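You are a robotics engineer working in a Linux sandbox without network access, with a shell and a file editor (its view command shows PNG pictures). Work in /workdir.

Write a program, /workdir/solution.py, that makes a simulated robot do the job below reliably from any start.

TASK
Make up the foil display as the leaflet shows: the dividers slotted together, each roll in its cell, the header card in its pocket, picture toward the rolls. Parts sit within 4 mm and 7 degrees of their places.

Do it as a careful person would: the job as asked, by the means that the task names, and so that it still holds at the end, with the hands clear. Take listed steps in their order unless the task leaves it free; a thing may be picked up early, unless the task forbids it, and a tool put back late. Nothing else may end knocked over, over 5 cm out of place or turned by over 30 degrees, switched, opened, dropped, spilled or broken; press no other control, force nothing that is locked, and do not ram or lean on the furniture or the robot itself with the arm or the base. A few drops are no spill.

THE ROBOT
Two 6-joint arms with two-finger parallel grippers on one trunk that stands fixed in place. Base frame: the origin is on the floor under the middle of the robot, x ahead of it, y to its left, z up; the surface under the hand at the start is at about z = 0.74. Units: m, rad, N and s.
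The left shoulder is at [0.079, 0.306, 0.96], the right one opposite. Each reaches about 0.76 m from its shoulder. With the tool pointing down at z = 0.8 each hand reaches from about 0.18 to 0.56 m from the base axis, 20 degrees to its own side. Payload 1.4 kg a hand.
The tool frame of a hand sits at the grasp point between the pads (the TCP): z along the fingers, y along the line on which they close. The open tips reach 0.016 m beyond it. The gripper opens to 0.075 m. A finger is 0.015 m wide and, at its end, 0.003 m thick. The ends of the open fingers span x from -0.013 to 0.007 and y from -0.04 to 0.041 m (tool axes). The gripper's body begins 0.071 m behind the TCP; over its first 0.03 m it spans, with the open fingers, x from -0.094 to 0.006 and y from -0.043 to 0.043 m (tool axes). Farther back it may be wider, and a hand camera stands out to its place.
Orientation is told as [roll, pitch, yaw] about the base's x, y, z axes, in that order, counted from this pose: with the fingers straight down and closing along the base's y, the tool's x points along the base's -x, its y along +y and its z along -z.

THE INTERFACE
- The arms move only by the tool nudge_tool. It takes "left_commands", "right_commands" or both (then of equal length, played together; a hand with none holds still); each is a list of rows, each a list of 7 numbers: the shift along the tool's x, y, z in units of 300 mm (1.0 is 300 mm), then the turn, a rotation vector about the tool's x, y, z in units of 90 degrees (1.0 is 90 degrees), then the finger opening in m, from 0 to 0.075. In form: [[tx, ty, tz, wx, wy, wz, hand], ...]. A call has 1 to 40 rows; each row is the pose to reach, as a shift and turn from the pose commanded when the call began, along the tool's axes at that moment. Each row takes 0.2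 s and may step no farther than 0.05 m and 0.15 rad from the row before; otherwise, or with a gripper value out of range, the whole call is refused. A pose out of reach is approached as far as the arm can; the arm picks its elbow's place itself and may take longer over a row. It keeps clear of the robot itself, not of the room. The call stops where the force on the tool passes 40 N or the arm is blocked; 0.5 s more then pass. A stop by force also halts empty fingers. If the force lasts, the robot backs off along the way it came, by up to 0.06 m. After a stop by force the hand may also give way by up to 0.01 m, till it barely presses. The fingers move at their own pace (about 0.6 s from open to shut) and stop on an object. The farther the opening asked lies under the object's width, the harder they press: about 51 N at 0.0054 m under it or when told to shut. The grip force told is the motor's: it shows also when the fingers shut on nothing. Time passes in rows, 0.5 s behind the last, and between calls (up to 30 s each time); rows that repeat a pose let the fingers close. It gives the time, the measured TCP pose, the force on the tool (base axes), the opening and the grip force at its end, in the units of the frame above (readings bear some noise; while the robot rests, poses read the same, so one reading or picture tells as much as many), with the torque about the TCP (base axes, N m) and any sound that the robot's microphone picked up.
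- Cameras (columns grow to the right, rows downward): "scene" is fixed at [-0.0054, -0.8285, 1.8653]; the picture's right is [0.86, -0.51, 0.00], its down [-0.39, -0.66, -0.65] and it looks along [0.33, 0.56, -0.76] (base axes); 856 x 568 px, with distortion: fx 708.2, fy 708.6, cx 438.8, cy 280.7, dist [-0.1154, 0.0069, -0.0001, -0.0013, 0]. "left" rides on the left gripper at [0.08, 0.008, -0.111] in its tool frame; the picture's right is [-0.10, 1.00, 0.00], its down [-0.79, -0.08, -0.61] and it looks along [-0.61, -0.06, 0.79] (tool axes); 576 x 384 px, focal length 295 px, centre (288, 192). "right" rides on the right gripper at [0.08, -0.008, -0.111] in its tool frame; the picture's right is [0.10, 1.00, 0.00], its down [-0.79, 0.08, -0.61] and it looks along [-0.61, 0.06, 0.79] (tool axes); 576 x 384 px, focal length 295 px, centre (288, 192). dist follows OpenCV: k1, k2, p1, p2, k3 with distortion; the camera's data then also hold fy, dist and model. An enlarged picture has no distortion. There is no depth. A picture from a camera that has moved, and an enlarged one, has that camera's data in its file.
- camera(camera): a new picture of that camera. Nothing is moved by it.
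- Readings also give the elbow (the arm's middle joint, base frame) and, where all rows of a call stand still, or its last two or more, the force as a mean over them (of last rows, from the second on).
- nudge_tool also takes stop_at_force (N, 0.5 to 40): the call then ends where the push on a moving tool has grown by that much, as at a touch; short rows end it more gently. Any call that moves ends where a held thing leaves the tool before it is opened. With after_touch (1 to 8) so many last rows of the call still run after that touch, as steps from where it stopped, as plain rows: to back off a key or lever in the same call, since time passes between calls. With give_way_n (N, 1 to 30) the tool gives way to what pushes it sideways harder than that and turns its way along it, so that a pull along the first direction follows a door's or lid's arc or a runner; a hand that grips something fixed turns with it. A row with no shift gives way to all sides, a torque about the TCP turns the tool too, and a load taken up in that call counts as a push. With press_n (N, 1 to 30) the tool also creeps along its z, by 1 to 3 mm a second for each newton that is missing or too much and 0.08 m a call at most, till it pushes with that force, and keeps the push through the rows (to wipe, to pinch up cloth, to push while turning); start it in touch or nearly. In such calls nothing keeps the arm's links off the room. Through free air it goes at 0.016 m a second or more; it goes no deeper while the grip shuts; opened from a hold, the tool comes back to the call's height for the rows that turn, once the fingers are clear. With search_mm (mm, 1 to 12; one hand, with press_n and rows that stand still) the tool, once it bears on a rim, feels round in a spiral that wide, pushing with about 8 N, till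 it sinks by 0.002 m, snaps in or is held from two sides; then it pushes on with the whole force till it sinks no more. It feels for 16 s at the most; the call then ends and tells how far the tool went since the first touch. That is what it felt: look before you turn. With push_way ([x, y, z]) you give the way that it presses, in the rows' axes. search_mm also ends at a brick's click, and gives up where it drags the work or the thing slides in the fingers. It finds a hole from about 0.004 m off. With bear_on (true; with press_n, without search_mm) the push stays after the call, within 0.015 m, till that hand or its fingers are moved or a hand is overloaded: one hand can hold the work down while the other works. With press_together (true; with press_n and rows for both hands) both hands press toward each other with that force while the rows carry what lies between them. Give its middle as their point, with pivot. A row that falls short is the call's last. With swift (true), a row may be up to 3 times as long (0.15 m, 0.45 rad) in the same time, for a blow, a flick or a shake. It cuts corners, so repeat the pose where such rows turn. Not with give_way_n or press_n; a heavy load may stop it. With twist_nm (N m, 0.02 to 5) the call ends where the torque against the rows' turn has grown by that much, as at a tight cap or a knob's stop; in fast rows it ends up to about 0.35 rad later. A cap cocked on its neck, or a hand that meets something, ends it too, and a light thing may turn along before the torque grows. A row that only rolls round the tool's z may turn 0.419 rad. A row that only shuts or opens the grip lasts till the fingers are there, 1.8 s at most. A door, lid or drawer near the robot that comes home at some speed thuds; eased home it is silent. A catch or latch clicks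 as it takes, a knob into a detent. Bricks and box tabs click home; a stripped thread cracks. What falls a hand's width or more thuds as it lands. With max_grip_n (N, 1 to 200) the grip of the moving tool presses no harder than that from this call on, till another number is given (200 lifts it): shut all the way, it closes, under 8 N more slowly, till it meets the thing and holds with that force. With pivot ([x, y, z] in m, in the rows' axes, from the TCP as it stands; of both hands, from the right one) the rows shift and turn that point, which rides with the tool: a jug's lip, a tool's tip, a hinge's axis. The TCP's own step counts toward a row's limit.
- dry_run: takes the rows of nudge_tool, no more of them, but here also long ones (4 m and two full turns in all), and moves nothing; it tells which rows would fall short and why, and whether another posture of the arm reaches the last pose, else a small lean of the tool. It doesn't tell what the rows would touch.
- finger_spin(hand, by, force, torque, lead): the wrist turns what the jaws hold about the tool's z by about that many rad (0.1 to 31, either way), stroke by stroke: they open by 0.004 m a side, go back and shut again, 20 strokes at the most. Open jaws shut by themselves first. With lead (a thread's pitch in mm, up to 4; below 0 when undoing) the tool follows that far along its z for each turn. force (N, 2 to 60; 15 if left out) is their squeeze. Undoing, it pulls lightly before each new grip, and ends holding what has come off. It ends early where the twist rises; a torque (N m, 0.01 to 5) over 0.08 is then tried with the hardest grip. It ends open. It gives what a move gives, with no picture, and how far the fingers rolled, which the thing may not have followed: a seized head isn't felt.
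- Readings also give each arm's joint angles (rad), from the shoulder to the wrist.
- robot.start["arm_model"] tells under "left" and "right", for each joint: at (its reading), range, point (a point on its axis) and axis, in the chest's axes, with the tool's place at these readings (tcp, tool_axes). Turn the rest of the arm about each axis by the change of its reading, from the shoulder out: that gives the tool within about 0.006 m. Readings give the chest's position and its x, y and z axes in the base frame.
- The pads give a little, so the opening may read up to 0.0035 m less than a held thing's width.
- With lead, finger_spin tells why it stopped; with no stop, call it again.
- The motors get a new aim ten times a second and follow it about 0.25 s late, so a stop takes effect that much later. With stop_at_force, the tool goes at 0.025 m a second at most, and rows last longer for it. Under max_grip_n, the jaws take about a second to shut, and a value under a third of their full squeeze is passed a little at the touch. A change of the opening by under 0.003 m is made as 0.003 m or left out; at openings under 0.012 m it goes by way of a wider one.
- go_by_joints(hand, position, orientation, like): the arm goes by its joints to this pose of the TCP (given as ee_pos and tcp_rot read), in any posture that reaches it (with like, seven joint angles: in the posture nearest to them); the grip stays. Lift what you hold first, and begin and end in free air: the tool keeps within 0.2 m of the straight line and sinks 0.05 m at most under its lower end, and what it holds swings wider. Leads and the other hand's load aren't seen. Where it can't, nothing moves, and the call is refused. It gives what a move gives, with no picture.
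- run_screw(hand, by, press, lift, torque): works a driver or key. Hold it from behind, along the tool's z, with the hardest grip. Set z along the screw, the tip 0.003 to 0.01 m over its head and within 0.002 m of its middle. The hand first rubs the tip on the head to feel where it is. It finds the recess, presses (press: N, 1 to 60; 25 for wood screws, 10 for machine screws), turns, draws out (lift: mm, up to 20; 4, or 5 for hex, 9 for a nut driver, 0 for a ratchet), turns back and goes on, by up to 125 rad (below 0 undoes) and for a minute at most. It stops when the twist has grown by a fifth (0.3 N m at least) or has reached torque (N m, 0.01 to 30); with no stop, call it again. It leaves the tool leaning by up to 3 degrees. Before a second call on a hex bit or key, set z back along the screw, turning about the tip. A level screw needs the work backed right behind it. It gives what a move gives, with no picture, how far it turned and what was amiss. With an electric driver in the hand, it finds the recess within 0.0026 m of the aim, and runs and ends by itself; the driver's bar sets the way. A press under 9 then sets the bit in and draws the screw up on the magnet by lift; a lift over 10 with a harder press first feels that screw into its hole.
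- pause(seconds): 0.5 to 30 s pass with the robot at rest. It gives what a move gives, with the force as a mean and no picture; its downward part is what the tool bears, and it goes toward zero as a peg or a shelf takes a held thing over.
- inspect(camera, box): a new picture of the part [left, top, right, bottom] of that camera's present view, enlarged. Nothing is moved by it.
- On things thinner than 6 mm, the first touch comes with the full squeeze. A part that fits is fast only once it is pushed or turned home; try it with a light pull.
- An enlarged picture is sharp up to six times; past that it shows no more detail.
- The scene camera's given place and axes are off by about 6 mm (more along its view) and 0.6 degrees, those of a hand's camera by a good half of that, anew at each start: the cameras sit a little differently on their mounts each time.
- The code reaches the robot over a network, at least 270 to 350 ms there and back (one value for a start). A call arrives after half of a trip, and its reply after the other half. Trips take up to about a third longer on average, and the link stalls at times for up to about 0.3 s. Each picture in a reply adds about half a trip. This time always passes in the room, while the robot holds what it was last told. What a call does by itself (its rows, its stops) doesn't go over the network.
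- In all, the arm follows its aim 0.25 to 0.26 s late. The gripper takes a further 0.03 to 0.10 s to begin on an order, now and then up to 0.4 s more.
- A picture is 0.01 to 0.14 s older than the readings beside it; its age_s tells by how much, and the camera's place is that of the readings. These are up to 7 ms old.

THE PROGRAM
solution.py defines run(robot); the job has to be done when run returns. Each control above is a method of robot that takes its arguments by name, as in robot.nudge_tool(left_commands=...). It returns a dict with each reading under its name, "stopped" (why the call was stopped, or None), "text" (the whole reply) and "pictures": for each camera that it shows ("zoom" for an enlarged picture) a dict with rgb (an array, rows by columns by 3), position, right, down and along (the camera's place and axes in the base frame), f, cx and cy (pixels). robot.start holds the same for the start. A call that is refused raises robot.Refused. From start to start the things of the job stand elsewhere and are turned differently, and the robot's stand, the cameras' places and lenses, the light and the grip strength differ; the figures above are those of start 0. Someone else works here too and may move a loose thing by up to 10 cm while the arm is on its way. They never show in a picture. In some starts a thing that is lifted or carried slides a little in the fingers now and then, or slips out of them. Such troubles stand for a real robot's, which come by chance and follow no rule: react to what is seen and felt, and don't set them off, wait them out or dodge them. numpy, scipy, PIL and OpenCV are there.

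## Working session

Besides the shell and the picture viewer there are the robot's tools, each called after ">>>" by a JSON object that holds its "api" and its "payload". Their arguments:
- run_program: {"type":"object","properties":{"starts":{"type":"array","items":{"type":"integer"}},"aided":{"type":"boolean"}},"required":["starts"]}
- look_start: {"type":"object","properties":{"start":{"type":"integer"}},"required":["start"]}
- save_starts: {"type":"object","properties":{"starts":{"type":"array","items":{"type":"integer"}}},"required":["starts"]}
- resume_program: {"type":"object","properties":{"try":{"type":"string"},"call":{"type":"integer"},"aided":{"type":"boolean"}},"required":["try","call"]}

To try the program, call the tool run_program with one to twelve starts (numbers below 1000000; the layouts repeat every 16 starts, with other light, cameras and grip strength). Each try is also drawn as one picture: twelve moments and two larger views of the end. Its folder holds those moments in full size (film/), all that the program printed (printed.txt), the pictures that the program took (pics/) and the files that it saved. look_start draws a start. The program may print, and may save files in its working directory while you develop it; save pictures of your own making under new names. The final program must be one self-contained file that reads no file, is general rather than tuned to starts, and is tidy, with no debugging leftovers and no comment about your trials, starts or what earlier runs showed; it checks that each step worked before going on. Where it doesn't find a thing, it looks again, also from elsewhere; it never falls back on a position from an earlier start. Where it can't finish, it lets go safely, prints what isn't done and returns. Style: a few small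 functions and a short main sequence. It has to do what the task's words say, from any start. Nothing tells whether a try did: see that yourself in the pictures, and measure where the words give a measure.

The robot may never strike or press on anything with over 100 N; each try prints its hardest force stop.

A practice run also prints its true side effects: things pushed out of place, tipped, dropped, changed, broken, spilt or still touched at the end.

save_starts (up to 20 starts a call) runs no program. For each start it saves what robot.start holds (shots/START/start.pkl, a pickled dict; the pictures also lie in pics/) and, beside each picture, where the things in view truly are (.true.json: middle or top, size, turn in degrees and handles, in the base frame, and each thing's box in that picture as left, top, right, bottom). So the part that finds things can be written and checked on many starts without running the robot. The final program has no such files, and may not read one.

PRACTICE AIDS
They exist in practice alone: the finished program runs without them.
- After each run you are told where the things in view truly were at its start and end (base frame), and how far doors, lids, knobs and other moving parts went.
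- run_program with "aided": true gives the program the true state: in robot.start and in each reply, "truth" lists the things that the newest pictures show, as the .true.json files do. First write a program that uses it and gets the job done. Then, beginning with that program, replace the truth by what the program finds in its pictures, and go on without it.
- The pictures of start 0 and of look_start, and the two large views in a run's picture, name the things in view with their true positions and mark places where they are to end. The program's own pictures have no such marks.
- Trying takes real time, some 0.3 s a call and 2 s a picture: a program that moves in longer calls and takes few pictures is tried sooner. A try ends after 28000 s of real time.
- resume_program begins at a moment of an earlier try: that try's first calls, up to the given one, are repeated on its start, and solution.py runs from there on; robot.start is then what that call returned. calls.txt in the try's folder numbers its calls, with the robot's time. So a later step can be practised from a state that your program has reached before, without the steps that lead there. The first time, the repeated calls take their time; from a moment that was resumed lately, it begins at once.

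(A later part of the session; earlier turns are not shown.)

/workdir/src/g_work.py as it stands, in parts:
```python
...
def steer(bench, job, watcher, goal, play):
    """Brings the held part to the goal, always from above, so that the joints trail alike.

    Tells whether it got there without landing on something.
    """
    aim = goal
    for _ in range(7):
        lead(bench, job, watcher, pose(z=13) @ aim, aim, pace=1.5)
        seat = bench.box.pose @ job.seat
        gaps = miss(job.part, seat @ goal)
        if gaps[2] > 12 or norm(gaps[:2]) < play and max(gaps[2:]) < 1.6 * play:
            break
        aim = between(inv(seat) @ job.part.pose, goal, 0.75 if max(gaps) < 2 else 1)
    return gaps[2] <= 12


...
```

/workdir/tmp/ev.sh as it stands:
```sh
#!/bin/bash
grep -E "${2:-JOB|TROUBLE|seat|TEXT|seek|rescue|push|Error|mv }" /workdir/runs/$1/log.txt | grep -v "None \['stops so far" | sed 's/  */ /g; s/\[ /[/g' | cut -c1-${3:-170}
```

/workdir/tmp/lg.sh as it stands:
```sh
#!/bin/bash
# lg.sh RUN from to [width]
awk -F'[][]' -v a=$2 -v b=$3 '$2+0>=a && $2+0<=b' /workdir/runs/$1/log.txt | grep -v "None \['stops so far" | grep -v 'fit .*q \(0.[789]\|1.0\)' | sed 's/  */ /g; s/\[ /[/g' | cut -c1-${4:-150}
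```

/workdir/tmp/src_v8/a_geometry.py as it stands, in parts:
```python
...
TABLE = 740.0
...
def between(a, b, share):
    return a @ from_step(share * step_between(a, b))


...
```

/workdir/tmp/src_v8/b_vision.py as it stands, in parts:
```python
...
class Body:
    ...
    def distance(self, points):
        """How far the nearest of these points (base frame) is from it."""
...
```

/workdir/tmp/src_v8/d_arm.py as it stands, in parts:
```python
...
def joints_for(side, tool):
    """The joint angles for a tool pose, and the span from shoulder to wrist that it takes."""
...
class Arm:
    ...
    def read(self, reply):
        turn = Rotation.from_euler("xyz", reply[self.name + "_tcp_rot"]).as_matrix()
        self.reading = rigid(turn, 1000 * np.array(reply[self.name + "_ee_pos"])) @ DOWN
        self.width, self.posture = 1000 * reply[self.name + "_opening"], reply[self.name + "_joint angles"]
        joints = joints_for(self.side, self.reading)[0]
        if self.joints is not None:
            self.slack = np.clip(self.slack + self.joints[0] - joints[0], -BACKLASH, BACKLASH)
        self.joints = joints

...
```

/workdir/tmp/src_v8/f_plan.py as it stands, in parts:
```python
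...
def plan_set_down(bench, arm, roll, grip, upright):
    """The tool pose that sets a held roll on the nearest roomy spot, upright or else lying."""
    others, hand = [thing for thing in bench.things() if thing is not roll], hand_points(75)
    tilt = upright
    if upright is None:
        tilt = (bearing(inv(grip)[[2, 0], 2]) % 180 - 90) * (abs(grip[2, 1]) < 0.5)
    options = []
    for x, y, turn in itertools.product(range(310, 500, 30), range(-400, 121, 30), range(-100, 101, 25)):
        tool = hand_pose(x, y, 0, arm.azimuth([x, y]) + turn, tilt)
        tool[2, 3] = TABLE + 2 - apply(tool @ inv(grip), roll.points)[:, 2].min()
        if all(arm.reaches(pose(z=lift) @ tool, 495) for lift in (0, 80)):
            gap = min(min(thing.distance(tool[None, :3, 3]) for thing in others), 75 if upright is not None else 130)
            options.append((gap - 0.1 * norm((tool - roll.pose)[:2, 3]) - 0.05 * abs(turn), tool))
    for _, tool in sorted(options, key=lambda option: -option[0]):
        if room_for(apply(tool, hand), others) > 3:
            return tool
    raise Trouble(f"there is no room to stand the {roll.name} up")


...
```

```bash
cd /workdir; python3 - <<'E'
p='src/d_arm.py';s=open(p).read()
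s=s.replace('''        joints = joints_for(self.side, self.reading)[0]
        if self.joints is not None:''','''        self.lift, joints = reply[self.name + "_ft_force"][2], joints_for(self.side, self.reading)[0]
        if self.joints is not None:''')
s=s.replace("self.lift, joints","self.upthrust, joints")
open(p,'w').write(s)
p='src/g_work.py';s=open(p).read()
s=s.replace('''        if gaps[2] > 12 or norm(gaps[:2]) < play and max(gaps[2:]) < 1.6 * play:
            break
        aim = between(inv(seat) @ job.part.pose, goal, 0.75 if max(gaps) < 2 else 1)
    return gaps[2] <= 12
''','''        if gaps[2] > 12 or job.arm.upthrust > 20:
            return False
        if norm(gaps[:2]) < play and max(gaps[2:]) < 1.6 * play:
            break
        aim = between(inv(seat) @ job.part.pose, goal, 0.75 if max(gaps) < 2 else 1)
    return True
''')
open(p,'w').write(s)
p='src/f_plan.py';s=open(p).read()
s=s.replace('''            gap = min(min(thing.distance(tool[None, :3, 3]) for thing in others), 75 if upright is not None else 130)
''','''            spot = np.array([[x, y, TABLE + 25]])
            gap = min(min(thing.distance(spot) for thing in others), 75 if upright is not None else 130)
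''')
open(p,'w').write(s)
E
./mk.sh; sed -n 1,293p src/b_vision.py
```

```text
# ---------------------------------------------------------------- shapes

# The colour of each paint on top faces and on upright faces. The rolls come in the leaflet's order.
PAINTS = {
    "table": ((85, 115, 90), (85, 115, 90)),
    "maroon": ((115, 55, 58), (57, 33, 25)),
    "cream": ((165, 165, 140), (96, 99, 80)),
    "wood": ((135, 124, 79), (66, 60, 33)),
    "ring": ((130, 108, 66), (130, 108, 66)),
    "hole": ((35, 25, 12), (35, 25, 12)),
    "gold": ((121, 107, 37), (80, 80, 22)),
    "silver": ((163, 166, 156), (108, 110, 102)),
    "orange": ((116, 66, 22), (80, 48, 8)),
    "red": ((142, 30, 24), (75, 18, 14)),
    "pink": ((132, 91, 94), (90, 64, 65)),
    "purple": ((71, 44, 90), (42, 25, 55)),
    "blue": ((29, 67, 135), (12, 45, 80)),
    "green": ((25, 105, 40), (12, 65, 22)),
    "black": ((26, 27, 22), (10, 14, 10)),
}


def features(rgb):
    """Log colour, and a fourth channel that tells the green mat from warm things."""
    log = np.log(np.asarray(rgb, np.float32) + 8)
    return np.concatenate([log, 3 * np.clip(log[..., 1:2] - log[..., :1], 0, 0.17)], -1)


LOOKS = features(list(PAINTS.values()))
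COLOURS = list(PAINTS)[-9:]


class Body:
    """A rigid thing of painted blocks (paint, x0, x1, y0, y1, z0, z1), or of upright cylinders."""

    def __init__(self, name, blocks, is_round=False):
        self.name, self.is_round = name, is_round
        self.paint = np.array([list(PAINTS).index(block[0]) for block in blocks])
        spans = np.sort(np.reshape([block[1:] for block in blocks], (-1, 3, 2)).astype(float))
        self.low, self.high = spans[..., 0], spans[..., 1]
        self.corners = corners(*np.c_[self.low.min(0), self.high.max(0)].ravel())
        self.middle = self.corners.mean(0)
        self.points, self.tangents = self.rims() if is_round else self.block_edges()
        self.holder, self.place = None, None

    @property
    def pose(self):
        """Its pose in the base frame; place counts from the body or arm that holds it."""
        return self.place if self.holder is None else self.holder.pose @ self.place

    def put(self, where, holder=None):
        self.holder = holder
        self.place = where if holder is None else inv(holder.pose) @ where

    def block_edges(self):
        points, tangents = [], []
        for low, high in zip(self.low, self.high):
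            for axis, ends in itertools.product(range(3), itertools.product((0.0, 1.0), repeat=2)):
                count = round((high - low)[axis] / 4)
                for share in (np.arange(count) + 0.5) / max(count, 1):
                    points.append(low + np.insert(ends, axis, share) * (high - low))
                    tangents.append(np.eye(3)[axis])
        return np.array(points), np.array(tangents)

    def rims(self):
        points = []
        for (radius, _, top), bottom in zip(self.high, self.low[:, 2]):
            angles = np.linspace(0, 2 * np.pi, round(2.5 * radius), endpoint=False)
            points += [(radius * np.cos(angle), radius * np.sin(angle), z) for angle in angles for z in (bottom, top)]
        return np.array(points), np.cross([0, 0, 1], points) / norm(np.array(points)[:, :2], axis=1, keepdims=True)

    def edges(self, eye):
        """Points on its edges, with a cylinder's outline as seen from eye, and their directions."""
        if not self.is_round:
            return self.points, self.tangents
        radius, _, height = self.high[0]
        half = np.arccos(min(1, radius / norm(eye[:2])))
        outline = [(radius * np.cos(angle), radius * np.sin(angle), z)
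                   for angle in np.arctan2(eye[1], eye[0]) + np.array([-half, half])
                   for z in np.arange(2, height, 3)]
        upward = np.tile([0, 0, 1], (len(outline), 1))
        return np.vstack([self.points, outline]), np.vstack([self.tangents, upward])

    def cast(self, eye, rays):
        """For rays in its own frame: how far each goes, the paint hit and whether on a side."""
        rays = np.where(np.abs(rays) < 1e-9, 1e-9, rays)[:, None]
        first, second = (self.low - eye) / rays, (self.high - eye) / rays
        enter, leave = np.minimum(first, second), np.maximum(first, second)
        if self.is_round:
            square = (rays[..., :2] ** 2).sum(2)
            nearest = -(rays[..., :2] @ eye[:2]) / square
            inside = nearest ** 2 - (eye[:2] @ eye[:2] - self.high[:, 0] ** 2) / square
            half = np.sign(inside) * np.sqrt(np.abs(inside))
            enter[..., :2], leave[..., :2] = (nearest - half)[..., None], (nearest + half)[..., None]
        depth = enter.max(2)
        depth[(depth >= leave.min(2)) | (depth < 0)] = np.inf
        ray, block = np.arange(len(depth)), depth.argmin(1)
        return depth[ray, block], self.paint[block], enter[ray, block].argmax(1) != 2

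    def distance(self, points):
        """How far the nearest of these points (base frame) is from it."""
        local = apply(inv(self.pose), points)[:, None]
        outside = np.maximum(self.low - local, local - self.high)
        if self.is_round:
            outside[..., 0], outside[..., 1] = norm(local[..., :2], axis=2) - self.high[:, 0], -np.inf
        return (norm(np.maximum(outside, 0), axis=2) + np.minimum(outside.max(2), 0)).min()


MIDDLE, PITCH, FLOOR = -4.4, 42.6, 4.2


def make_box():
    """x runs from its front to the pocket, y to its left."""
    blocks = [("maroon", -71, -67.2, -66.5, 66.5, 0, 36), ("maroon", 58.5, 62.4, -62.7, 62.7, 0, 36),
              ("maroon", 67.3, 71.1, -62.7, 62.7, 0, 43.5), ("cream", -67.2, 58.5, -62.7, 62.7, 0, FLOOR)]
    for side in (-1, 1):
        blocks.append(("maroon", -67.2, 71, side * 62.7, side * 66.5, 0, 36))
        for x, way in itertools.product((MIDDLE - PITCH / 2, MIDDLE + PITCH / 2), (-1, 1)):
            blocks.append(("cream", x + 2 * way, x + 5 * way, side * 58.7, side * 62.7, FLOOR, 34))
    return Body("box", blocks)


def make_rest():
    """x runs from the first divider to the header card."""
    walls = [-110] + [x + way for x in range(-90, 91, 45) for way in (-2, 2)] + [110]
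    lands = [("wood", x0, x1, -50, 50, 6, 18) for x0, x1 in zip(walls[::2], walls[1::2])]
    return Body("rest", lands + [("wood", -110, 110, -50, 50, 0, 6)])


def make_divider(name, slots_up):
    solid, slotted = ((0, 20), (20, 40)) if slots_up else ((20, 40), (0, 20))
    teeth = [("cream", x0, x1, -1.5, 1.5, *slotted) for x0, x1 in ((-62, -23), (-19.6, 19.6), (23, 62))]
    return Body(name, teeth + [("cream", -62, 62, -1.5, 1.5, *solid)])


def make_card():
    """Its picture faces -y."""
    return Body("header card", [("maroon", -61.5, 61.5, -1.5, -1.2, 0, 150),
                                ("cream", -61.5, 61.5, -1.2, 1.5, 0, 150)])


def make_roll(colour):
    tubes = ((colour, 18.4, 1.2), (colour, 17.2, 0.04), ("ring", 9.5, 0.02), ("hole", 7.2, 0))
    return Body(colour + " roll", [(paint, -r, r, -r, r, inset, 64 - inset) for paint, r, inset in tubes], True)


# ---------------------------------------------------------------- seeing

class View:
    """A picture with its camera's pose; free marks the pixels that no hand covers."""

    def __init__(self, picture, camera, hulls):
        self.camera, self.focal = camera, picture["f"]
        self.centre = np.array([picture["cx"], picture["cy"]]) - 0.5
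        self.rgb = cv2.GaussianBlur(picture["rgb"].astype(np.float32), (0, 0), 0.7)
        self.features = features(self.rgb)
        self.free = np.ones(self.rgb.shape[:2], np.float32)
        for hull in hulls:
            seen = apply(inv(camera), hull)
            if seen[:, 2].min() > 10:
                cv2.fillConvexPoly(self.free, cv2.convexHull(np.int32(self.pixels(seen))), 0)

    def pixels(self, seen):
        return self.focal * seen[..., :2] / np.maximum(seen[..., 2:], 1) + self.centre

    def rays(self, pixels):
        flat = (pixels - self.centre) / self.focal
        return np.concatenate([flat, np.ones_like(flat[..., :1])], -1)


def sample(image, pixels):
    return cv2.remap(image, pixels.astype(np.float32), None, cv2.INTER_LINEAR)


def render(camera, rays, scene):
    """Depth, paint and side along rays of a camera, for a scene of (body, pose) on the table."""
    nearest = [np.full(len(rays), np.inf), np.zeros(len(rays), int), np.zeros(len(rays), int)]
    for body, where in scene:
        local = inv(where) @ camera
        hit = body.cast(local[:3, 3], rays @ local[:3, :3].T)
        closer = hit[0] < nearest[0]
        nearest = [np.where(closer, new, old) for new, old in zip(hit, nearest)]
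    return nearest


def edge_weights(contrast, by_hue):
    """The mix of the features that should rise across edges of that contrast."""
    on_mat = np.abs(contrast[:, 3:]) > 0.4
    grey = contrast[:, :3].mean(1, keepdims=True)
    hue = contrast[:, :3] - grey
    is_vivid = norm(hue, axis=1, keepdims=True) > 0.25
    colour = hue + 0.4 * grey * ~(is_vivid & (by_hue | on_mat))
    colour *= (is_vivid | ~on_mat) / norm(colour, axis=1, keepdims=True)
    return np.c_[colour, np.sign(contrast[:, 3:]) * on_mat]


def visible_edges(view, group, where, others):
    """The edge points of a group of bodies that the view should show.

    Gives the points, their pixels, their normals, the weights by which to find them, and
    which of them part two paints and so are sure to show in any light.
    """
    local = inv(view.camera) @ where
    points, tangents = [], []
    for body, place in group:
        own_points, own_tangents = body.edges(inv(local @ place)[:3, 3])
        points.append(apply(place, own_points))
        tangents.append(own_tangents @ place[:3, :3].T)
    points, tangents = np.vstack(points), np.vstack(tangents)
    scene = [(body, where @ place) for body, place in group] + others
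    seen = apply(local, points)
    pixels = view.pixels(seen)
    along = view.pixels(apply(local, points + tangents)) - pixels
    keep = sample(view.free, pixels[None])[0] > 0.99
    keep &= norm(along, axis=1) * seen[:, 2] > 0.25 * view.focal
    keep[keep] = render(view.camera, seen[keep], scene)[0] > 0.998
    points, pixels, along = points[keep], pixels[keep], along[keep]
    normals = along[:, ::-1] * [1, -1] / norm(along, axis=1, keepdims=True)
    before, after = (tuple(render(view.camera, view.rays(pixels + way * normals), scene)[1:]) for way in (-1.2, 1.2))
    contrast = LOOKS[after] - LOOKS[before]
    keep = norm(contrast, axis=1) > 0.22
    mirrors = [(paint == list(PAINTS).index("silver")) & (side == 1) for paint, side in (before, after)]
    sure = (before[0] != after[0]) & ~mirrors[0] & ~mirrors[1]
    return points[keep], pixels[keep], normals[keep], edge_weights(contrast[keep], group[0][0].is_round), sure[keep]


def match_edges(view, pixels, normals, weights, reach):
    """How far along its normal each edge is found, and whether it is found at all."""
    steps = np.arange(-reach - 2, reach + 2.1, 0.5)
    line = pixels[:, None] + steps[:, None] * normals[:, None]
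    profile = (sample(view.features, line) * weights[:, None]).sum(2)
    profile[sample(view.free, line) < 0.99] = np.nan
    rise = profile[:, 4:] - profile[:, :-4]
    peaks = np.where((rise[:, 1:-1] >= rise[:, :-2]) & (rise[:, 1:-1] > rise[:, 2:]), rise[:, 1:-1], 0)
    best = (np.minimum(peaks, 0.35) * np.exp(-0.8 * (steps[3:-3] / reach) ** 2)).argmax(1)
    offsets, near = steps[3:-3][best], np.arange(-2.5, 2.6, 0.5)
    for _ in range(2):
        rgb = sample(view.rgb, pixels[:, None] + (offsets[:, None] + near)[..., None] * normals[:, None])
        jump = rgb[:, -2] - rgb[:, 1]
        slope = np.maximum((np.diff(rgb, axis=1) * jump[:, None]).sum(2), 0) ** 2 + 1e-9
        offsets = offsets + (slope * (near[1:] - 0.25)).sum(1) / slope.sum(1)
    return offsets, peaks[np.arange(len(best)), best] > 0.06


def fit_edges(views, group, start, guess, doubt, others, reaches):
    """Moves a group from start till its edges lie on the pictures'; gives the pose and the share that do.

    doubt is how far the pose may be from guess, along and about each of its axes.
    """
    where, prior, share = start, np.diag(1.0 / np.square(doubt)), 0
    for reach in reaches:
        found, counts, expected = [], [], 0
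        for view in views:
            points, pixels, normals, weights, sure = visible_edges(view, group, where, others)
            if len(points):
                offsets, ok = match_edges(view, pixels, normals, weights, reach)
                found.append((view, points[ok], pixels[ok] + (offsets[:, None] * normals)[ok], normals[ok]))
                worth = np.where(sure, 1, 0.15)
                counts.append(worth[ok])
                expected += worth.sum()
        if expected < 15:
            return where, 0
        for scale in np.maximum(0.6, reach * 0.5 * 0.7 ** np.arange(6)):
            slopes, misses, leeway = [], [], []
            for view, points, targets, normals in found:
                local = inv(view.camera) @ where
                seen = apply(local, points)
                slope = np.c_[normals, -(normals * seen[:, :2]).sum(1) / seen[:, 2]]
                slope = slope * view.focal / seen[:, 2:] @ local[:3, :3]
                slopes.append(np.c_[slope, np.radians(np.cross(points, slope))])
                misses.append(((targets - view.pixels(seen)) * normals).sum(1))
                leeway.append(np.maximum(1.2, 0.7 * view.focal / seen[:, 2]))
            slopes, misses = np.vstack(slopes), np.concatenate(misses)
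            weighted = slopes.T * 0.2 / (max(1, scale) * (1 + (misses / scale) ** 2)) ** 2
            pull = weighted @ misses + prior @ step_between(where, guess)
            where = where @ from_step(np.linalg.solve(weighted @ slopes + prior, pull))
        share = (np.abs(misses) < np.concatenate(leeway)) @ np.concatenate(counts) / expected
    return where, share


def fit(views, group, guess, doubt, others=(), enough=0.75, tries=8):
    """The best of several edge fits, begun around the guess and around the best so far."""
    random, best, best_share = np.random.default_rng(0), guess, 0
    for attempt in range(tries):
        start = (best if attempt % 2 else guess) @ from_step(random.normal(0, doubt) * 0.5 * (attempt > 0))
        where, share = fit_edges(views, group, start, guess, doubt, list(others), (20, 12, 7, 4, 3))
        if share > best_share:
            best, best_share = where, share
        if best_share > enough:
            break
    return best, best_share
```

>>> {"api": "run_program", "payload": {"starts": [54,62,70,78,73,57], "aided": true}}

```text
start 54: the program ran to its end; ended at 1668 s after 822 calls; force stops 0; side effects: none; picture: runs/051_start54/film.png
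truly, at the start (base frame, m): display box middle [0.436, 0.02, 0.762], turned -124.0 degrees; slotted divider middle [0.391, 0.29, 0.766], turned -93.0 degrees; slotted divider middle [0.436, 0.287, 0.766], turned -93.0 degrees; slotted divider middle [0.481, 0.285, 0.766], turned -93.0 degrees; slotted divider middle [0.526, 0.282, 0.766], turned -93.0 degrees; header card middle [0.568, 0.28, 0.821], turned -93.0 degrees; gold foil roll middle [0.455, -0.321, 0.772], turned -66.0 degrees; silver foil roll middle [0.292, -0.115, 0.772], turned -105.0 degrees; orange foil roll middle [0.55, -0.245, 0.772], turned -89.0 degrees; red foil roll middle [0.302, -0.19, 0.772], turned -59.0 degrees; pink foil roll middle [0.571, -0.179, 0.772], turned -100.0 degrees; purple foil roll middle [0.385, -0.136, 0.772], turned -68.0 degrees; blue foil roll middle [0.35, -0.255, 0.772], turned -79.0 degrees; green foil roll middle [0.567, -0.316, 0.772], turned -102.0 degrees; black foil roll middle [0.481, -0.184, 0.772], turned -116.0 degrees; slotted rest middle [0.481, 0.285, 0.749], turned -93.0 degrees
truly, at the end (base frame, m): display box middle [0.431, 0.04, 0.762], turned -109.0 degrees; slotted divider middle [0.447, 0.035, 0.764], turned -110.0 degrees; slotted divider middle [0.406, 0.048, 0.764], turned -110.0 degrees; slotted divider middle [0.42, 0.022, 0.764], turned -18.0 degrees; slotted divider middle [0.434, 0.062, 0.764], turned -19.0 degrees; header card middle [0.491, 0.018, 0.819], turned -109.0 degrees; gold foil roll middle [0.483, 0.069, 0.776], turned -37.0 degrees; silver foil roll middle [0.468, 0.027, 0.776], turned -128.0 degrees; orange foil roll middle [0.453, -0.013, 0.776], turned -61.0 degrees; red foil roll middle [0.442, 0.082, 0.776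], turned -77.0 degrees; pink foil roll middle [0.428, 0.042, 0.776], turned -87.0 degrees; purple foil roll middle [0.413, 0.0, 0.776], turned -60.0 degrees; blue foil roll middle [0.402, 0.095, 0.776], turned -68.0 degrees; green foil roll middle [0.386, 0.054, 0.776], turned -76.0 degrees; black foil roll middle [0.371, 0.017, 0.776], turned -109.0 degrees; slotted rest middle [0.452, 0.288, 0.749], turned -94.0 degrees
Trying again: the red roll is not to be seen.
Trying again: the purple roll is not where it was.
The display is made up.

start 62: the program ran to its end; ended at 1496 s after 786 calls; force stops 0; side effects: none; picture: runs/051_start62/film.png
truly, at the start (base frame, m): display box middle [0.578, 0.012, 0.762], turned -117.0 degrees; slotted divider middle [0.418, 0.285, 0.766], turned -119.0 degrees; slotted divider middle [0.458, 0.263, 0.766], turned -119.0 degrees; slotted divider middle [0.497, 0.241, 0.766], turned -119.0 degrees; slotted divider middle [0.536, 0.22, 0.766], turned -119.0 degrees; header card middle [0.574, 0.199, 0.821], turned -119.0 degrees; gold foil roll middle [0.532, -0.343, 0.772], turned -117.0 degrees; silver foil roll middle [0.367, -0.155, 0.772], turned -114.0 degrees; orange foil roll middle [0.705, -0.119, 0.772], turned -86.0 degrees; red foil roll middle [0.365, -0.244, 0.772], turned -95.0 degrees; pink foil roll middle [0.645, -0.141, 0.772], turned -74.0 degrees; purple foil roll middle [0.609, -0.244, 0.772], turned -91.0 degrees; blue foil roll middle [0.47, -0.252, 0.772], turned -62.0 degrees; green foil roll middle [0.672, -0.286, 0.772], turned -96.0 degrees; black foil roll middle [0.518, -0.175, 0.772], turned -105.0 degrees; small letter t block middle [0.42, 0.54, 0.752],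 turned -98.0 degrees
truly, at the end (base frame, m): display box middle [0.565, 0.011, 0.762], turned -120.0 degrees; slotted divider middle [0.58, 0.003, 0.764], turned 60.0 degrees; slotted divider middle [0.543, 0.024, 0.764], turned 59.0 degrees; slotted divider middle [0.55, -0.004, 0.764], turned -30.0 degrees; slotted divider middle [0.572, 0.031, 0.764], turned -31.0 degrees; header card middle [0.619, -0.02, 0.819], turned -120.0 degrees; gold foil roll middle [0.62, 0.028, 0.776], turned -94.0 degrees; silver foil roll middle [0.598, -0.008, 0.776], turned -127.0 degrees; orange foil roll middle [0.576, -0.046, 0.776], turned -88.0 degrees; red foil roll middle [0.583, 0.05, 0.776], turned -93.0 degrees; pink foil roll middle [0.561, 0.013, 0.776], turned -60.0 degrees; purple foil roll middle [0.539, -0.024, 0.776], turned -83.0 degrees; blue foil roll middle [0.546, 0.072, 0.776], turned -57.0 degrees; green foil roll middle [0.524, 0.037, 0.776], turned -91.0 degrees; black foil roll middle [0.501, 0.0, 0.776], turned -105.0 degrees; slotted rest middle [0.466, 0.261, 0.749], turned -119.0 degrees
The display is made up.

start 70: the program ran to its end; ended at 1308 s after 679 calls; force stops 0; side effects: none; picture: runs/051_start70/film.png
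truly, at the start (base frame, m): display box middle [0.436, 0.02, 0.762], turned -124.0 degrees; slotted divider middle [0.391, 0.29, 0.766], turned -93.0 degrees; slotted divider middle [0.436, 0.287, 0.766], turned -93.0 degrees; slotted divider middle [0.481, 0.285, 0.766], turned -93.0 degrees; slotted divider middle [0.526, 0.282, 0.766], turned -93.0 degrees; header card middle [0.568, 0.28, 0.821], turned -93.0 degrees; gold foil roll middle [0.455, -0.321, 0.772], turned -66.0 degrees; silver foil roll middle [0.292, -0.115, 0.772], turned -105.0 degrees; orange foil roll middle [0.55, -0.245, 0.772], turned -89.0 degrees; red foil roll middle [0.302, -0.19, 0.772], turned -59.0 degrees; pink foil roll middle [0.571, -0.179, 0.772], turned -100.0 degrees; purple foil roll middle [0.385, -0.136, 0.772], turned -68.0 degrees; blue foil roll middle [0.35, -0.255, 0.772], turned -79.0 degrees; green foil roll middle [0.567, -0.316, 0.772], turned -102.0 degrees; black foil roll middle [0.481, -0.184, 0.772], turned -116.0 degrees; small letter t block middle [0.37, 0.54, 0.752], turned -98.0 degrees
truly, at the end (base frame, m): display box middle [0.43, 0.04, 0.762], turned -110.0 degrees; slotted divider middle [0.445, 0.035, 0.764], turned -110.0 degrees; slotted divider middle [0.406, 0.049, 0.764], turned -110.0 degrees; slotted divider middle [0.419, 0.023, 0.764], turned -20.0 degrees; slotted divider middle [0.433, 0.062, 0.764], turned -19.0 degrees; header card middle [0.491, 0.017, 0.819], turned -110.0 degrees; gold foil roll middle [0.481, 0.067, 0.776], turned -29.0 degrees; silver foil roll middle [0.466, 0.031, 0.776], turned -129.0 degrees; orange foil roll middle [0.451, -0.014, 0.776], turned -71.0 degrees; red foil roll middle [0.441, 0.083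, 0.776], turned -78.0 degrees; pink foil roll middle [0.427, 0.042, 0.776], turned -88.0 degrees; purple foil roll middle [0.411, 0.002, 0.776], turned -71.0 degrees; blue foil roll middle [0.401, 0.098, 0.776], turned -62.0 degrees; green foil roll middle [0.387, 0.057, 0.776], turned -77.0 degrees; black foil roll middle [0.372, 0.014, 0.776], turned -106.0 degrees; slotted rest middle [0.453, 0.287, 0.749], turned -94.0 degrees
The display is made up.

start 78: the program ran to its end; ended at 5608 s after 2271 calls; force stops 0; side effects: none; picture: runs/051_start78/film.png
truly, at the start (base frame, m): display box middle [0.578, 0.012, 0.762], turned -117.0 degrees; slotted divider middle [0.418, 0.285, 0.766], turned -119.0 degrees; slotted divider middle [0.458, 0.263, 0.766], turned -119.0 degrees; slotted divider middle [0.497, 0.241, 0.766], turned -119.0 degrees; slotted divider middle [0.536, 0.22, 0.766], turned -119.0 degrees; header card middle [0.574, 0.199, 0.821], turned -119.0 degrees; gold foil roll middle [0.532, -0.343, 0.772], turned -117.0 degrees; silver foil roll middle [0.367, -0.155, 0.772], turned -114.0 degrees; orange foil roll middle [0.705, -0.119, 0.772], turned -86.0 degrees; red foil roll middle [0.365, -0.244, 0.772], turned -95.0 degrees; pink foil roll middle [0.645, -0.141, 0.772], turned -74.0 degrees; purple foil roll middle [0.609, -0.244, 0.772], turned -91.0 degrees; blue foil roll middle [0.47, -0.252, 0.772], turned -62.0 degrees; green foil roll middle [0.672, -0.286, 0.772], turned -96.0 degrees; black foil roll middle [0.518, -0.175, 0.772], turned -105.0 degrees; slotted rest middle [0.497, 0.241, 0.749], turned -119.0 degrees
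truly, at the end (base frame, m): display box middle [0.568, 0.012, 0.762], turned -120.0 degrees; slotted divider middle [0.582, 0.005, 0.764], turned 60.0 degrees; slotted divider middle [0.545, 0.025, 0.764], turned 60.0 degrees; slotted divider middle [0.553, -0.003, 0.764], turned -28.0 degrees; slotted divider middle [0.574, 0.033, 0.764], turned -28.0 degrees; header card middle [0.417, -0.162, 0.741], turned -44.0 degrees; gold foil roll middle [0.621, 0.032, 0.776], turned -98.0 degrees; silver foil roll middle [0.601, -0.004, 0.776], turned -130.0 degrees; orange foil roll middle [0.576, -0.044, 0.776], turned -105.0 degrees; red foil roll middle [0.585, 0.05, 0.776], turned -85.0 degrees; pink foil roll middle [0.564, 0.015, 0.776], turned -61.0 degrees; purple foil roll middle [0.542, -0.024, 0.776], turned -84.0 degrees; blue foil roll middle [0.548, 0.075, 0.776], turned -49.0 degrees; green foil roll middle [0.526, 0.033, 0.776], turned -107.0 degrees; black foil roll middle [0.505, -0.001, 0.776], turned -107.0 degrees; slotted rest middle [0.466, 0.259, 0.749], turned -118.0 degrees
Trying again: the box is not where it was.
Trying again: the green roll is not to be seen.
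Trying again: the header card does not go in.
Trying again: the header card does not go in.
Trying again: the header card does not go in.
Trying again: the header card does not go in.
Trying again: the header card does not go in.
Trying again: the header card does not go in.
Stopped: the header card could not be put in.
Not put in: header card.

start 73: the program ran to its end; ended at 1545 s after 784 calls; force stops 0; side effects: none; picture: runs/051_start73/film.png
truly, at the start (base frame, m): display box middle [0.447, -0.025, 0.762], turned -125.0 degrees; slotted divider middle [0.313, 0.302, 0.766], turned -116.0 degrees; slotted divider middle [0.353, 0.282, 0.766], turned -116.0 degrees; slotted divider middle [0.394, 0.263, 0.766], turned -116.0 degrees; slotted divider middle [0.434, 0.243, 0.766], turned -116.0 degrees; header card middle [0.473, 0.225, 0.821], turned -116.0 degrees; gold foil roll middle [0.488, -0.353, 0.772], turned -76.0 degrees; silver foil roll middle [0.391, -0.158, 0.772], turned -93.0 degrees; orange foil roll middle [0.566, -0.25, 0.772], turned -76.0 degrees; red foil roll middle [0.285, -0.312, 0.772], turned -67.0 degrees; pink foil roll middle [0.583, -0.05, 0.772], turned -118.0 degrees; purple foil roll middle [0.578, -0.163, 0.772], turned -68.0 degrees; blue foil roll middle [0.299, -0.222, 0.772], turned -98.0 degrees; green foil roll middle [0.662, -0.225, 0.772], turned -64.0 degrees; black foil roll middle [0.461, -0.181, 0.772], turned -118.0 degrees; small letter t block middle [0.37, 0.54, 0.752], turned -98.0 degrees
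truly, at the end (base frame, m): display box middle [0.432, -0.031, 0.762], turned -125.0 degrees; slotted divider middle [0.447, -0.041, 0.764], turned 55.0 degrees; slotted divider middle [0.411, -0.016, 0.764], turned 55.0 degrees; slotted divider middle [0.417, -0.046, 0.764], turned -34.0 degrees; slotted divider middle [0.441, -0.012, 0.764], turned -35.0 degrees; header card middle [0.488, -0.069, 0.819], turned -125.0 degrees; gold foil roll middle [0.49, -0.018, 0.776], turned -63.0 degrees; silver foil roll middle [0.464, -0.054, 0.776], turned -110.0 degrees; orange foil roll middle [0.437, -0.088, 0.776], turned 72.0 degrees; red foil roll middle [0.454, 0.004, 0.776], turned -3.0 degrees; pink foil roll middle [0.428, -0.03, 0.776], turned -130.0 degrees; purple foil roll middle [0.405, -0.064, 0.776], turned -71.0 degrees; blue foil roll middle [0.419, 0.03, 0.776], turned -136.0 degrees; green foil roll middle [0.392, -0.005, 0.776], turned -62.0 degrees; black foil roll middle [0.37, -0.04, 0.776], turned -127.0 degrees; slotted rest middle [0.386, 0.272, 0.749], turned -114.0 degrees
Trying again: something slipped from the right hand.
The display is made up.

start 57: the program ran to its end; ended at 1664 s after 847 calls; force stops 0; side effects: none; picture: runs/051_start57/film.png
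truly, at the start (base frame, m): display box middle [0.447, -0.025, 0.762], turned -125.0 degrees; slotted divider middle [0.313, 0.302, 0.766], turned -116.0 degrees; slotted divider middle [0.353, 0.282, 0.766], turned -116.0 degrees; slotted divider middle [0.394, 0.263, 0.766], turned -116.0 degrees; slotted divider middle [0.434, 0.243, 0.766], turned -116.0 degrees; header card middle [0.473, 0.225, 0.821], turned -116.0 degrees; gold foil roll middle [0.488, -0.353, 0.772], turned -76.0 degrees; silver foil roll middle [0.391, -0.158, 0.772], turned -93.0 degrees; orange foil roll middle [0.566, -0.25, 0.772], turned -76.0 degrees; red foil roll middle [0.285, -0.312, 0.772], turned -67.0 degrees; pink foil roll middle [0.583, -0.05, 0.772], turned -118.0 degrees; purple foil roll middle [0.578, -0.163, 0.772], turned -68.0 degrees; blue foil roll middle [0.299, -0.222, 0.772], turned -98.0 degrees; green foil roll middle [0.662, -0.225, 0.772], turned -64.0 degrees; black foil roll middle [0.461, -0.181, 0.772], turned -118.0 degrees; small letter t block middle [0.37, 0.54, 0.752], turned -98.0 degrees
truly, at the end (base frame, m): display box middle [0.43, -0.029, 0.762], turned -126.0 degrees; slotted divider middle [0.444, -0.039, 0.764], turned 53.0 degrees; slotted divider middle [0.41, -0.014, 0.764], turned 53.0 degrees; slotted divider middle [0.414, -0.044, 0.764], turned -36.0 degrees; slotted divider middle [0.44, -0.009, 0.764], turned -37.0 degrees; header card middle [0.482, -0.066, 0.819], turned -126.0 degrees; gold foil roll middle [0.486, -0.018, 0.776], turned -58.0 degrees; silver foil roll middle [0.461, -0.053, 0.776], turned -107.0 degrees; orange foil roll middle [0.438, -0.086, 0.776], turned -73.0 degrees; red foil roll middle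 [0.454, 0.008, 0.776], turned -6.0 degrees; pink foil roll middle [0.427, -0.026, 0.776], turned -136.0 degrees; purple foil roll middle [0.399, -0.061, 0.776], turned -79.0 degrees; blue foil roll middle [0.42, 0.033, 0.776], turned -139.0 degrees; green foil roll middle [0.391, -0.003, 0.776], turned -64.0 degrees; black foil roll middle [0.369, -0.036, 0.776], turned -127.0 degrees; slotted rest middle [0.384, 0.273, 0.749], turned -114.0 degrees
Trying again: the divider 1 does not go in.
Trying again: the purple roll is not where it was.
The display is made up.
```

```bash
cd /workdir; tmp/ev.sh 051_start78 "JOB|TROUBLE|seat|TEXT|HIND" 140 | head -70; n=$(grep "JOB header" runs/051_start78/log.txt | tr -d '[]' | cut -d' ' -f1); tmp/lg.sh 051_start78 $n $((n+170)) 150 | head -90
```

```text
[80] JOB divider 1
[99] TROUBLE the box is not where it was
[177] seat divider 1 0.75 [-0.1 -0.4 -0.1 0.1 -0.2 -0. ]
[177] JOB divider 2
[214] seat divider 2 0.82 [-0.4 -0.5 -0.1 -0.1 -0.1 0.2]
[214] JOB divider 3
[249] seat divider 3 0.93 [-0.2 0.7 0.2 -0.3 0.1 0.4]
[249] JOB divider 4
[282] seat divider 4 0.83 [-0.2 0.6 0.3 -0.1 -0.1 0.4]
[284] JOB gold roll
[365] seat gold roll 0.86 [0.5 0.4 0.1 0.2 0.5 0. ]
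[365] JOB silver roll
[436] seat silver roll 0.82 [-1.1 -0. 0.6 -0. -1.5 0. ]
[436] JOB orange roll
[474] seat orange roll 0.88 [1.5 0.2 0.9 -0.2 1.1 0. ]
[474] JOB red roll
[518] seat red roll 0.75 [-0.5 0.2 0.2 -0.7 -0.4 0. ]
[518] JOB pink roll
[555] seat pink roll 0.71 [-0.4 -0.5 0.4 0.9 0.6 -0. ]
[555] JOB purple roll
[591] seat purple roll 0.85 [-0.7 -0.1 0.8 -0.3 -0.9 0. ]
[591] JOB blue roll
[630] seat blue roll 0.81 [-0.5 0.7 0.6 -0.4 -0.2 -0. ]
[630] JOB green roll
[630] TROUBLE the green roll is not to be seen
[636] TEXT None ['left hand out of reach, approached as far as the arm can: row 5 (row 5: joint 4 at its end (1 is at the shoulder); short b
[648] seat green roll 0.09 [0.2 0.2 -3.9 -0.7 1. -0. ]
[723] seat green roll 0.80 [0.7 -0.1 0.6 0.2 0.7 0. ]
[723] JOB black roll
[768] seat black roll 0.72 [0.7 0.2 0.3 -0.3 0.2 -0. ]
[770] JOB header card
[847] TEXT None ['left hand out of reach, approached as far as the arm can: row 10 (row 10: joint 4 at its end (1 is at the shoulder); short
[858] TEXT None ['left hand out of reach, approached as far as the arm can: row 6 (row 6: joint 4 at its end (1 is at the shoulder); short b
[864] TEXT None ['left hand out of reach, approached as far as the arm can: row 13 (row 13: joint 4 at its end (1 is at the shoulder); short
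[875] TEXT None ['left hand out of reach, approached as far as the arm can: row 8 (row 8: joint 4 at its end (1 is at the shoulder); short b
[881] TEXT None ['left hand out of reach, approached as far as the arm can: row 10 (row 10: joint 4 at its end (1 is at the shoulder); short
[897] TEXT None ['left hand out of reach, approached as far as the arm can: row 8 (row 8: joint 4 at its end (1 is at the shoulder); short b
[898] TROUBLE the header card does not go in
[902] TEXT None ['right hand out of reach, approached as far as the arm can: row 4 (row 4: joint 4 at its end (1 is at the shoulder); short 
[923] TEXT None ['left hand out of reach, approached as far as the arm can: row 17 (row 17: joint 4 at its end (1 is at the shoulder); short
[934] TEXT None ['left hand out of reach, approached as far as the arm can: row 9 (row 9: joint 4 at its end (1 is at the shoulder); short b
[940] TEXT None ['left hand out of reach, approached as far as the arm can: row 10 (row 10: joint 4 at its end (1 is at the shoulder); short
[976] TEXT None ['left hand out of reach, approached as far as the arm can: row 9 (row 9: joint 4 at its end (1 is at the shoulder); short b
[978] TEXT None ['left hand out of reach, approached as far as the arm can: row 5 (row 5: joint 4 at its end (1 is at the shoulder); short b
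[984] TEXT None ['left hand out of reach, approached as far as the arm can: row 9 (row 9: joint 4 at its end (1 is at the shoulder); short b
[990] TEXT None ['left hand out of reach, approached as far as the arm can: row 9 (row 9: joint 4 at its end (1 is at the shoulder); short b
[996] TEXT None ['left hand out of reach, approached as far as the arm can: row 11 (row 11: joint 4 at its end (1 is at the shoulder); short
[1002] TEXT None ['left hand out of reach, approached as far as the arm can: row 11 (row 11: joint 4 at its end (1 is at the shoulder); shor
[1008] TEXT None ['left hand out of reach, approached as far as the arm can: row 12 (row 12: joint 4 at its end (1 is at the shoulder); shor
[1014] TEXT None ['left hand out of reach, approached as far as the arm can: row 11 (row 11: joint 4 at its end (1 is at the shoulder); shor
[1025] TEXT None ['left hand out of reach, approached as far as the arm can: row 6 (row 6: joint 4 at its end (1 is at the shoulder); short 
[1031] TEXT None ['left hand out of reach, approached as far as the arm can: row 13 (row 13: joint 4 at its end (1 is at the shoulder); shor
[1042] TEXT None ['left hand out of reach, approached as far as the arm can: row 6 (row 6: joint 4 at its end (1 is at the shoulder); short 
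[1048] TEXT None ['left hand out of reach, approached as far as the arm can: row 13 (row 13: joint 4 at its end (1 is at the shoulder); shor
[1059] TEXT None ['left hand out of reach, approached as far as the arm can: row 15 (row 15: joint 4 at its end (1 is at the shoulder); shor
[1065] TEXT None ['left hand out of reach, approached as far as the arm can: row 5 (row 5: joint 4 at its end (1 is at the shoulder); short 
[1067] TEXT None ['left hand out of reach, approached as far as the arm can: row 11 (row 11: joint 4 at its end (1 is at the shoulder); shor
[1073] TEXT None ['left hand out of reach, approached as far as the arm can: row 12 (row 12: joint 4 at its end (1 is at the shoulder); shor
[1079] TEXT None ['left hand out of reach, approached as far as the arm can: row 11 (row 11: joint 4 at its end (1 is at the shoulder); shor
[1085] TEXT None ['left hand out of reach, approached as far as the arm can: row 11 (row 11: joint 4 at its end (1 is at the shoulder); shor
[1091] TEXT None ['left hand out of reach, approached as far as the arm can: row 10 (row 10: joint 4 at its end (1 is at the shoulder); shor
[1097] TEXT None ['left hand out of reach, approached as far as the arm can: row 14 (row 14: joint 4 at its end (1 is at the shoulder); shor
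[1103] TEXT None ['left hand out of reach, approached as far as the arm can: row 11 (row 11: joint 4 at its end (1 is at the shoulder); shor
[1114] TEXT None ['left hand out of reach, approached as far as the arm can: row 10 (row 10: joint 4 at its end (1 is at the shoulder); shor
[1125] TEXT None ['left hand out of reach, approached as far as the arm can: row 10 (row 10: joint 4 at its end (1 is at the shoulder); shor
[1136] TEXT None ['left hand out of reach, approached as far as the arm can: row 9 (row 9: joint 4 at its end (1 is at the shoulder); short 
[1152] TEXT None ['left hand out of reach, approached as far as the arm can: row 4 (row 4: joint 4 at its end (1 is at the shoulder); short 
[1153] TROUBLE the header card does not go in
[1179] TEXT None ['left hand out of reach, approached as far as the arm can: row 17 (row 17: joint 4 at its end (1 is at the shoulder); shor
[1185] TEXT None ['left hand out of reach, approached as far as the arm can: row 15 (row 15: joint 4 at its end (1 is at the shoulder); shor
[770] JOB header card
[777] grasped header card w 2.4 [-0.8 0.1 -1.2 0.2 0.2 0.3]
[782] post header ca [432.1 -136. 996.8] dist 468 turn 15 [7, 18, 4, 40]
[790] post header ca [264.3 -83.6 1030.4] dist 468 turn 45 [-31, -35, -22, 23, 22, 30, 23, 36]
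[796] fit box [305] q 0.57 moved [9.5 -4.9 1.8 -0.5 0.4 -0.2] 3.0s
[799] fit box [306] q 0.58 moved [3.7 5.2 -2.3 0.1 1.4 0.4] 3.0s
[799] lead header card 55 [2.1 -7.5 -4.1 -0.6 -2.4 -0. ] grip [1.8 -6.1 -3.4 -0.6 -2.2 -0. ] F 0.2
[801] fit box [307] q 0.58 moved [-1. 1.3 -1.2 0.1 1.2 0.4] 3.1s
[804] fit box [308] q 0.58 moved [2.4 -2.5 3.3 -0.6 -0. -0.4] 3.3s
[804] lead header card 55 [0.1 1.4 0.6 0.7 0.2 -0.7] grip [2.1 -4.3 -3.5 0.3 -2. -0.8] F -1.4
[806] fit box [309] q 0.57 moved [-1. -2.1 3.4 -0.5 -0. -0.1] 3.0s
[809] fit box [310] q 0.55 moved [-0.8 1.6 -1.6 -0. 1.2 0.6] 3.0s
[809] lead header card 47 [-2.7 -0.1 0.3 -0.1 0.7 0.7] grip [1. -5.6 -3.2 -0.4 -1.7 0.1] F -0.5
[811] fit box [311] q 0.51 moved [-1. 1.2 -1.3 0. 1.1 0.3] 3.0s
[814] fit box [312] q 0.58 moved [-3.3 -1.7 2.4 -0.7 -0. 0.2] 3.0s
[814] lead header card 47 [0.2 1.4 2. 0.1 -0.4 0.6] grip [1.8 -6.2 -3. -0.6 -2.2 0. ] F 0.0
[816] fit box [313] q 0.58 moved [-0.3 -2.2 2.9 -0.5 -0.1 -0.2] 4.0s
[819] fit box [314] q 0.55 moved [0.2 1.7 -0.5 -0. 0.9 0.4] 2.8s
[819] lead header card 47 [-0.1 -0.7 2.1 0. 0.2 0.2] grip [0.9 -5.9 -2.7 -0.4 -1.8 -0. ] F 0.6
[821] fit box [315] q 0.55 moved [-0.1 0.9 -0.6 0.1 0.8 0.1] 2.8s
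[824] fit box [316] q 0.53 moved [-0.6 -2.1 1.6 0.2 -0.1 -0.2] 2.8s
[824] lead header card 30 [-1. -5.1 2.6 -0.5 -2.2 -0.2] grip [6.9 -5.4 -3. -0.6 -5.6 0.3] F 7.1
[825] mv l 6 to [447. 107.7 885. ] miss [-5.2 8.3 7.6] dj [-0.2 -1. 0.3 2.2 0.4 -0.9] span 466 F [-4.1 3. 8.1] w 2.4 j [34.3 45. 64.6 69.6 96.5 -51.3]
[826] fit box [317] q 0.52 moved [-0.1 -1.4 2.4 0.1 -0.1 0.1] 2.9s
[829] fit box [318] q 0.52 moved [-0.1 0.9 -0.9 0.3 0.6 -0.2] 3.1s
[829] lead header card 30 [0.5 -3.7 2.1 -1.2 -2.6 -0.7] grip [10.1 -7.7 -2.7 -1.2 -7.6 0.1] F 7.5
[829] STUCK [0.6 4.4 4.9 0.6]
[832] fit box [319] q 0.53 moved [0. -0.2 -0.1 0. 0.7 0.1] 2.7s
[835] fit box [320] q 0.55 moved [1.3 -2.7 1.6 0.3 0.1 -0.2] 2.8s
[835] lead header card 55 [-0.2 -2. -2.6 -0. -0.5 -0.4] grip [13.9 -5.4 -2.8 -0.3 -9. -0.1] F 0.0
[837] fit box [321] q 0.53 moved [-0.2 -0.6 2.6 0.2 0.1 0.1] 2.9s
[840] fit box [322] q 0.55 moved [-1.4 1.9 -1.2 0.2 1. 0.7] 3.1s
[840] lead header card 47 [-0.4 -0.1 -0. 0. -0. 0.7] grip [12.3 -5.6 -3.1 -0.3 -8.7 0.5] F -0.4
[842] fit box [323] q 0.53 moved [-0.6 1. -1.1 0.3 0.9 0.2] 3.0s
[845] fit box [324] q 0.52 moved [-1.3 -2.3 1.4 -0. 0.1 0.1] 2.8s
[845] lead header card 30 [0.6 -3.6 6.5 -0.3 -1.5 0.1] grip [16.6 -7.2 -1.7 -0.6 -11.3 0.5] F 4.0
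[845] STUCK [0.6 3.8 8.1 -4.8]
[846] mv l 10 to [451. 110.9 929.9] miss [9.9 -10.7 -3.9] dj [-0.1 -0.6 1. -4.4 -0.8 -0.1] span 497 F [-4.1 3.2 -2.2] w 2.4 j [35.7 51.9 44.5 87.9 102
[847] TEXT None ['left hand out of reach, approached as far as the arm can: row 10 (row 10: joint 4 at its end (1 is at the shoulder); short by 0.003 
[848] mv l 20 to [441.4 121.3 919.8] miss [9.7 -11. 0.7] dj [0.1 -1.6 1.3 -4.7 -0.8 -0. ] span 493 F [0. -0.1 0. ] w 2.4 j [35.6 51.9 48.1 88.4 102.9 
[849] fit box [325] q 0.55 moved [-0.3 -0.4 1.9 -0. 0.1 0.2] 2.9s
[852] fit box [326] q 0.56 moved [1.2 0.8 0. 0.1 0.7 0.2] 2.9s
[852] lead header card 55 [3.4 7.6 5. 2.2 -0.7 -0.7] grip [18.8 -1.2 -1.9 0.9 -11.4 -0.1] F -1.2
[854] fit box [327] q 0.58 moved [-0.7 1.6 -1.1 0.3 0.9 0.3] 3.0s
[857] fit box [328] q 0.55 moved [-0.5 -1.8 1.4 0.2 0.2 0.2] 4.6s
[857] lead header card 55 [10.2 11.1 -3.3 2.6 -2.4 -1.3] grip [20.1 -3.5 -6.1 1. -12.3 -0.9] F 0.0
[858] TEXT None ['left hand out of reach, approached as far as the arm can: row 6 (row 6: joint 4 at its end (1 is at the shoulder); short by 0.003 m 
[859] mv l 23 to [443.2 117.7 921.3] miss [13.7 -10.3 -6.1] dj [0.1 -3.4 6.1 -8.9 0.2 -1.5] span 501 F [2. -1.4 -0.1] w 2.4 j [35.2 55.1 41.6 92.2 101
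[860] fit box [329] q 0.54 moved [-0.4 -0.7 2.1 0.2 0.2 0.2] 3.0s
[863] fit box [330] q 0.57 moved [-0.6 2.4 -0.9 0.3 0.8 0.3] 2.9s
[863] lead header card 55 [9.3 9. -5.6 1.4 -2.3 0.7] grip [21. -6.5 -7. -0.4 -12.3 0.6] F -1.3
[864] TEXT None ['left hand out of reach, approached as far as the arm can: row 13 (row 13: joint 4 at its end (1 is at the shoulder); short by 0.003 
[865] mv l 24 to [452.1 111.4 922.4] miss [10.5 -8.2 1. ] dj [-0.1 -1. 0.5 -3.9 -0.8 0.2] span 497 F [-0.1 0.3 -0.9] w 2.4 j [35.7 52.7 44.9 87.3 102.
[866] fit box [331] q 0.57 moved [-0.5 1.3 -1.3 0.2 0.6 -0.1] 3.0s
[869] fit box [332] q 0.54 moved [-0.6 -1.7 1.2 0.1 0.2 0.1] 2.9s
[869] lead header card 55 [16.2 17.5 4.4 3.1 -3.8 0.9] grip [21.3 -7.3 -5.4 -0.3 -12.5 0.6] F -0.5
[870] mv l 22 to [450.4 111.3 920.1] miss [11.3 -8.7 -2.2] dj [-0.1 -0.2 -0.3 -3.5 -0.7 0.2] span 496 F [-1.1 1.5 -0.1] w 2.4 j [35.9 52.7 45.6 87.1 1
[871] fit box [333] q 0.56 moved [-1. -1.1 1.5 0.2 0.2 0.3] 3.0s
[874] fit box [334] q 0.57 moved [-0.5 1.3 -0.2 0.3 0.7 0.3] 3.0s
[874] lead header card 55 [16. 16.2 -0.4 2.8 -3. 0.5] grip [22. -6.5 -4.5 -0.2 -12.7 0.8] F -0.1
[875] TEXT None ['left hand out of reach, approached as far as the arm can: row 8 (row 8: joint 4 at its end (1 is at the shoulder); short by 0.003 m 
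[876] mv l 24 to [440.1 121. 921.9] miss [16.1 -13.4 -2.9] dj [-0.1 -1.7 1.7 -6.9 -1. 0.3] span 495 F [-3.1 3.2 -0.8] w 2.4 j [36. 52.9 46.2 90.3 103.
[877] fit box [335] q 0.56 moved [-0.5 1.3 -0.8 0.2 0.8 0.3] 2.9s
[880] fit box [336] q 0.55 moved [-0.3 -0.7 2.1 0.1 0.1 0.1] 3.0s
[880] lead header card 55 [2.7 12.5 -5.6 3.1 -0.5 -0.9] grip [17.1 -3.9 -11.6 0.7 -11.3 -0.4] F 0.3
[881] TEXT None ['left hand out of reach, approached as far as the arm can: row 10 (row 10: joint 4 at its end (1 is at the shoulder); short by 0.004 
[882] mv l 24 to [447.8 109.3 923.7] miss [13.5 -8. -2.6] dj [0. -2.2 3.7 -6.7 0.8 -0.6] span 500 F [-0.6 1.4 -1. ] w 2.4 j [35.7 54.1 42. 90. 101.2 -
[883] fit box [337] q 0.55 moved [-0.6 -0.7 2.2 0.2 0.2 0.3] 2.8s
[886] fit box [338] q 0.57 moved [-0.3 1.5 -1.1 0.2 0.9 0.2] 2.8s
[886] lead header card 55 [16.7 16.9 1.3 3.1 -3.1 0.6] grip [20.8 -6.3 -6.4 -0.2 -12.2 0.8] F -1.4
[888] fit box [339] q 0.59 moved [-0.9 1.7 -1.2 0.3 0.9 0.5] 2.9s
[891] fit box [340] q 0.52 moved [0.3 -1.9 2.2 0.3 0.2 -0. ] 2.8s
[891] lead header card 47 [0.3 -1.2 -1.5 -0.8 -0.4 0.1] grip [21.3 -5.7 -6.1 -0.2 -12.4 0.8] F -0.6
[893] fit box [341] q 0.55 moved [-0.7 -0.6 1.2 0.4 0.2 0.3] 2.9s
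[896] fit box [342] q 0.55 moved [-0.9 3.1 -0.7 0.3 0.7 0.4] 3.0s
[896] lead header card 30 [-4.1 -5.3 8.9 -0.4 -0.5 -0.8] grip [25.7 -8.6 -5.4 -0.5 -14.5 0.2] F 7.7
[896] STUCK [4.1 6.2 9.4 -8.3]
[897] TEXT None ['left hand out of reach, approached as far as the arm can: row 8 (row 8: joint 4 at its end (1 is at the shoulder); short by 0.005 m 
[898] mv l 11 to [452.5 112. 935.2] miss [-0.4 -4.9 -6.3] dj [0.3 -6.4 11.9 -9.8 -0.9 -0.6] span 506 F [-2.6 1.7 -0.5] w 2.4 j [36.2 56. 36.9 93.6 104
[898] TROUBLE the header card does not go in
[902] TEXT None ['right hand out of reach, approached as far as the arm can: row 4 (row 4: joint 4 at its end (1 is at the shoulder); short by 0.008 m
[903] mv r 6 to [432.1 -136. 1031.8] miss [-1.5 -0.9 -14.9] dj [0. -1.8 6.2 -4.7 0.6 0.6] span 483 F [-2.4 0. -1.6] w 75.0 j [14.1 32.8 52. 92.7 54.2 
[908] search box 343 0.65 [384. 122.] 0
[908] fit box [343] q 0.61 moved [-0. -2.7 2.6 0.8 0.2 0.1] 3.9s
[908] fit box [343] q 0.61 moved [-0. -2.7 2.6 0.8 0.2 0.1] 3.7s
[912] post header ca [445.2 -152.1 978.3] dist 468 turn 15 [7, 18, 4, 40]
[918] post header ca [231.5 -47. 1030.4] dist 468 turn 30 [-26, -12, -18, 35, 27, 40]
[923] TEXT None ['left hand out of reach, approached as far as the arm can: row 17 (row 17: joint 4 at its end (1 is at the shoulder); short by 0.003 
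[924] mv l 30 to [465.5 109.7 917. ] miss [10.6 -6.7 7.2] dj [-1.1 -6.1 7.3 -8.5 -3.3 -1.7] span 507 F [-3.5 2.4 -1.4] w 2.4 j [35.8 59.3 35. 91.7 105
[925] fit box [344] q 0.53 moved [0.9 -1.9 2.5 0.5 0.1 0.1] 4.0s
```

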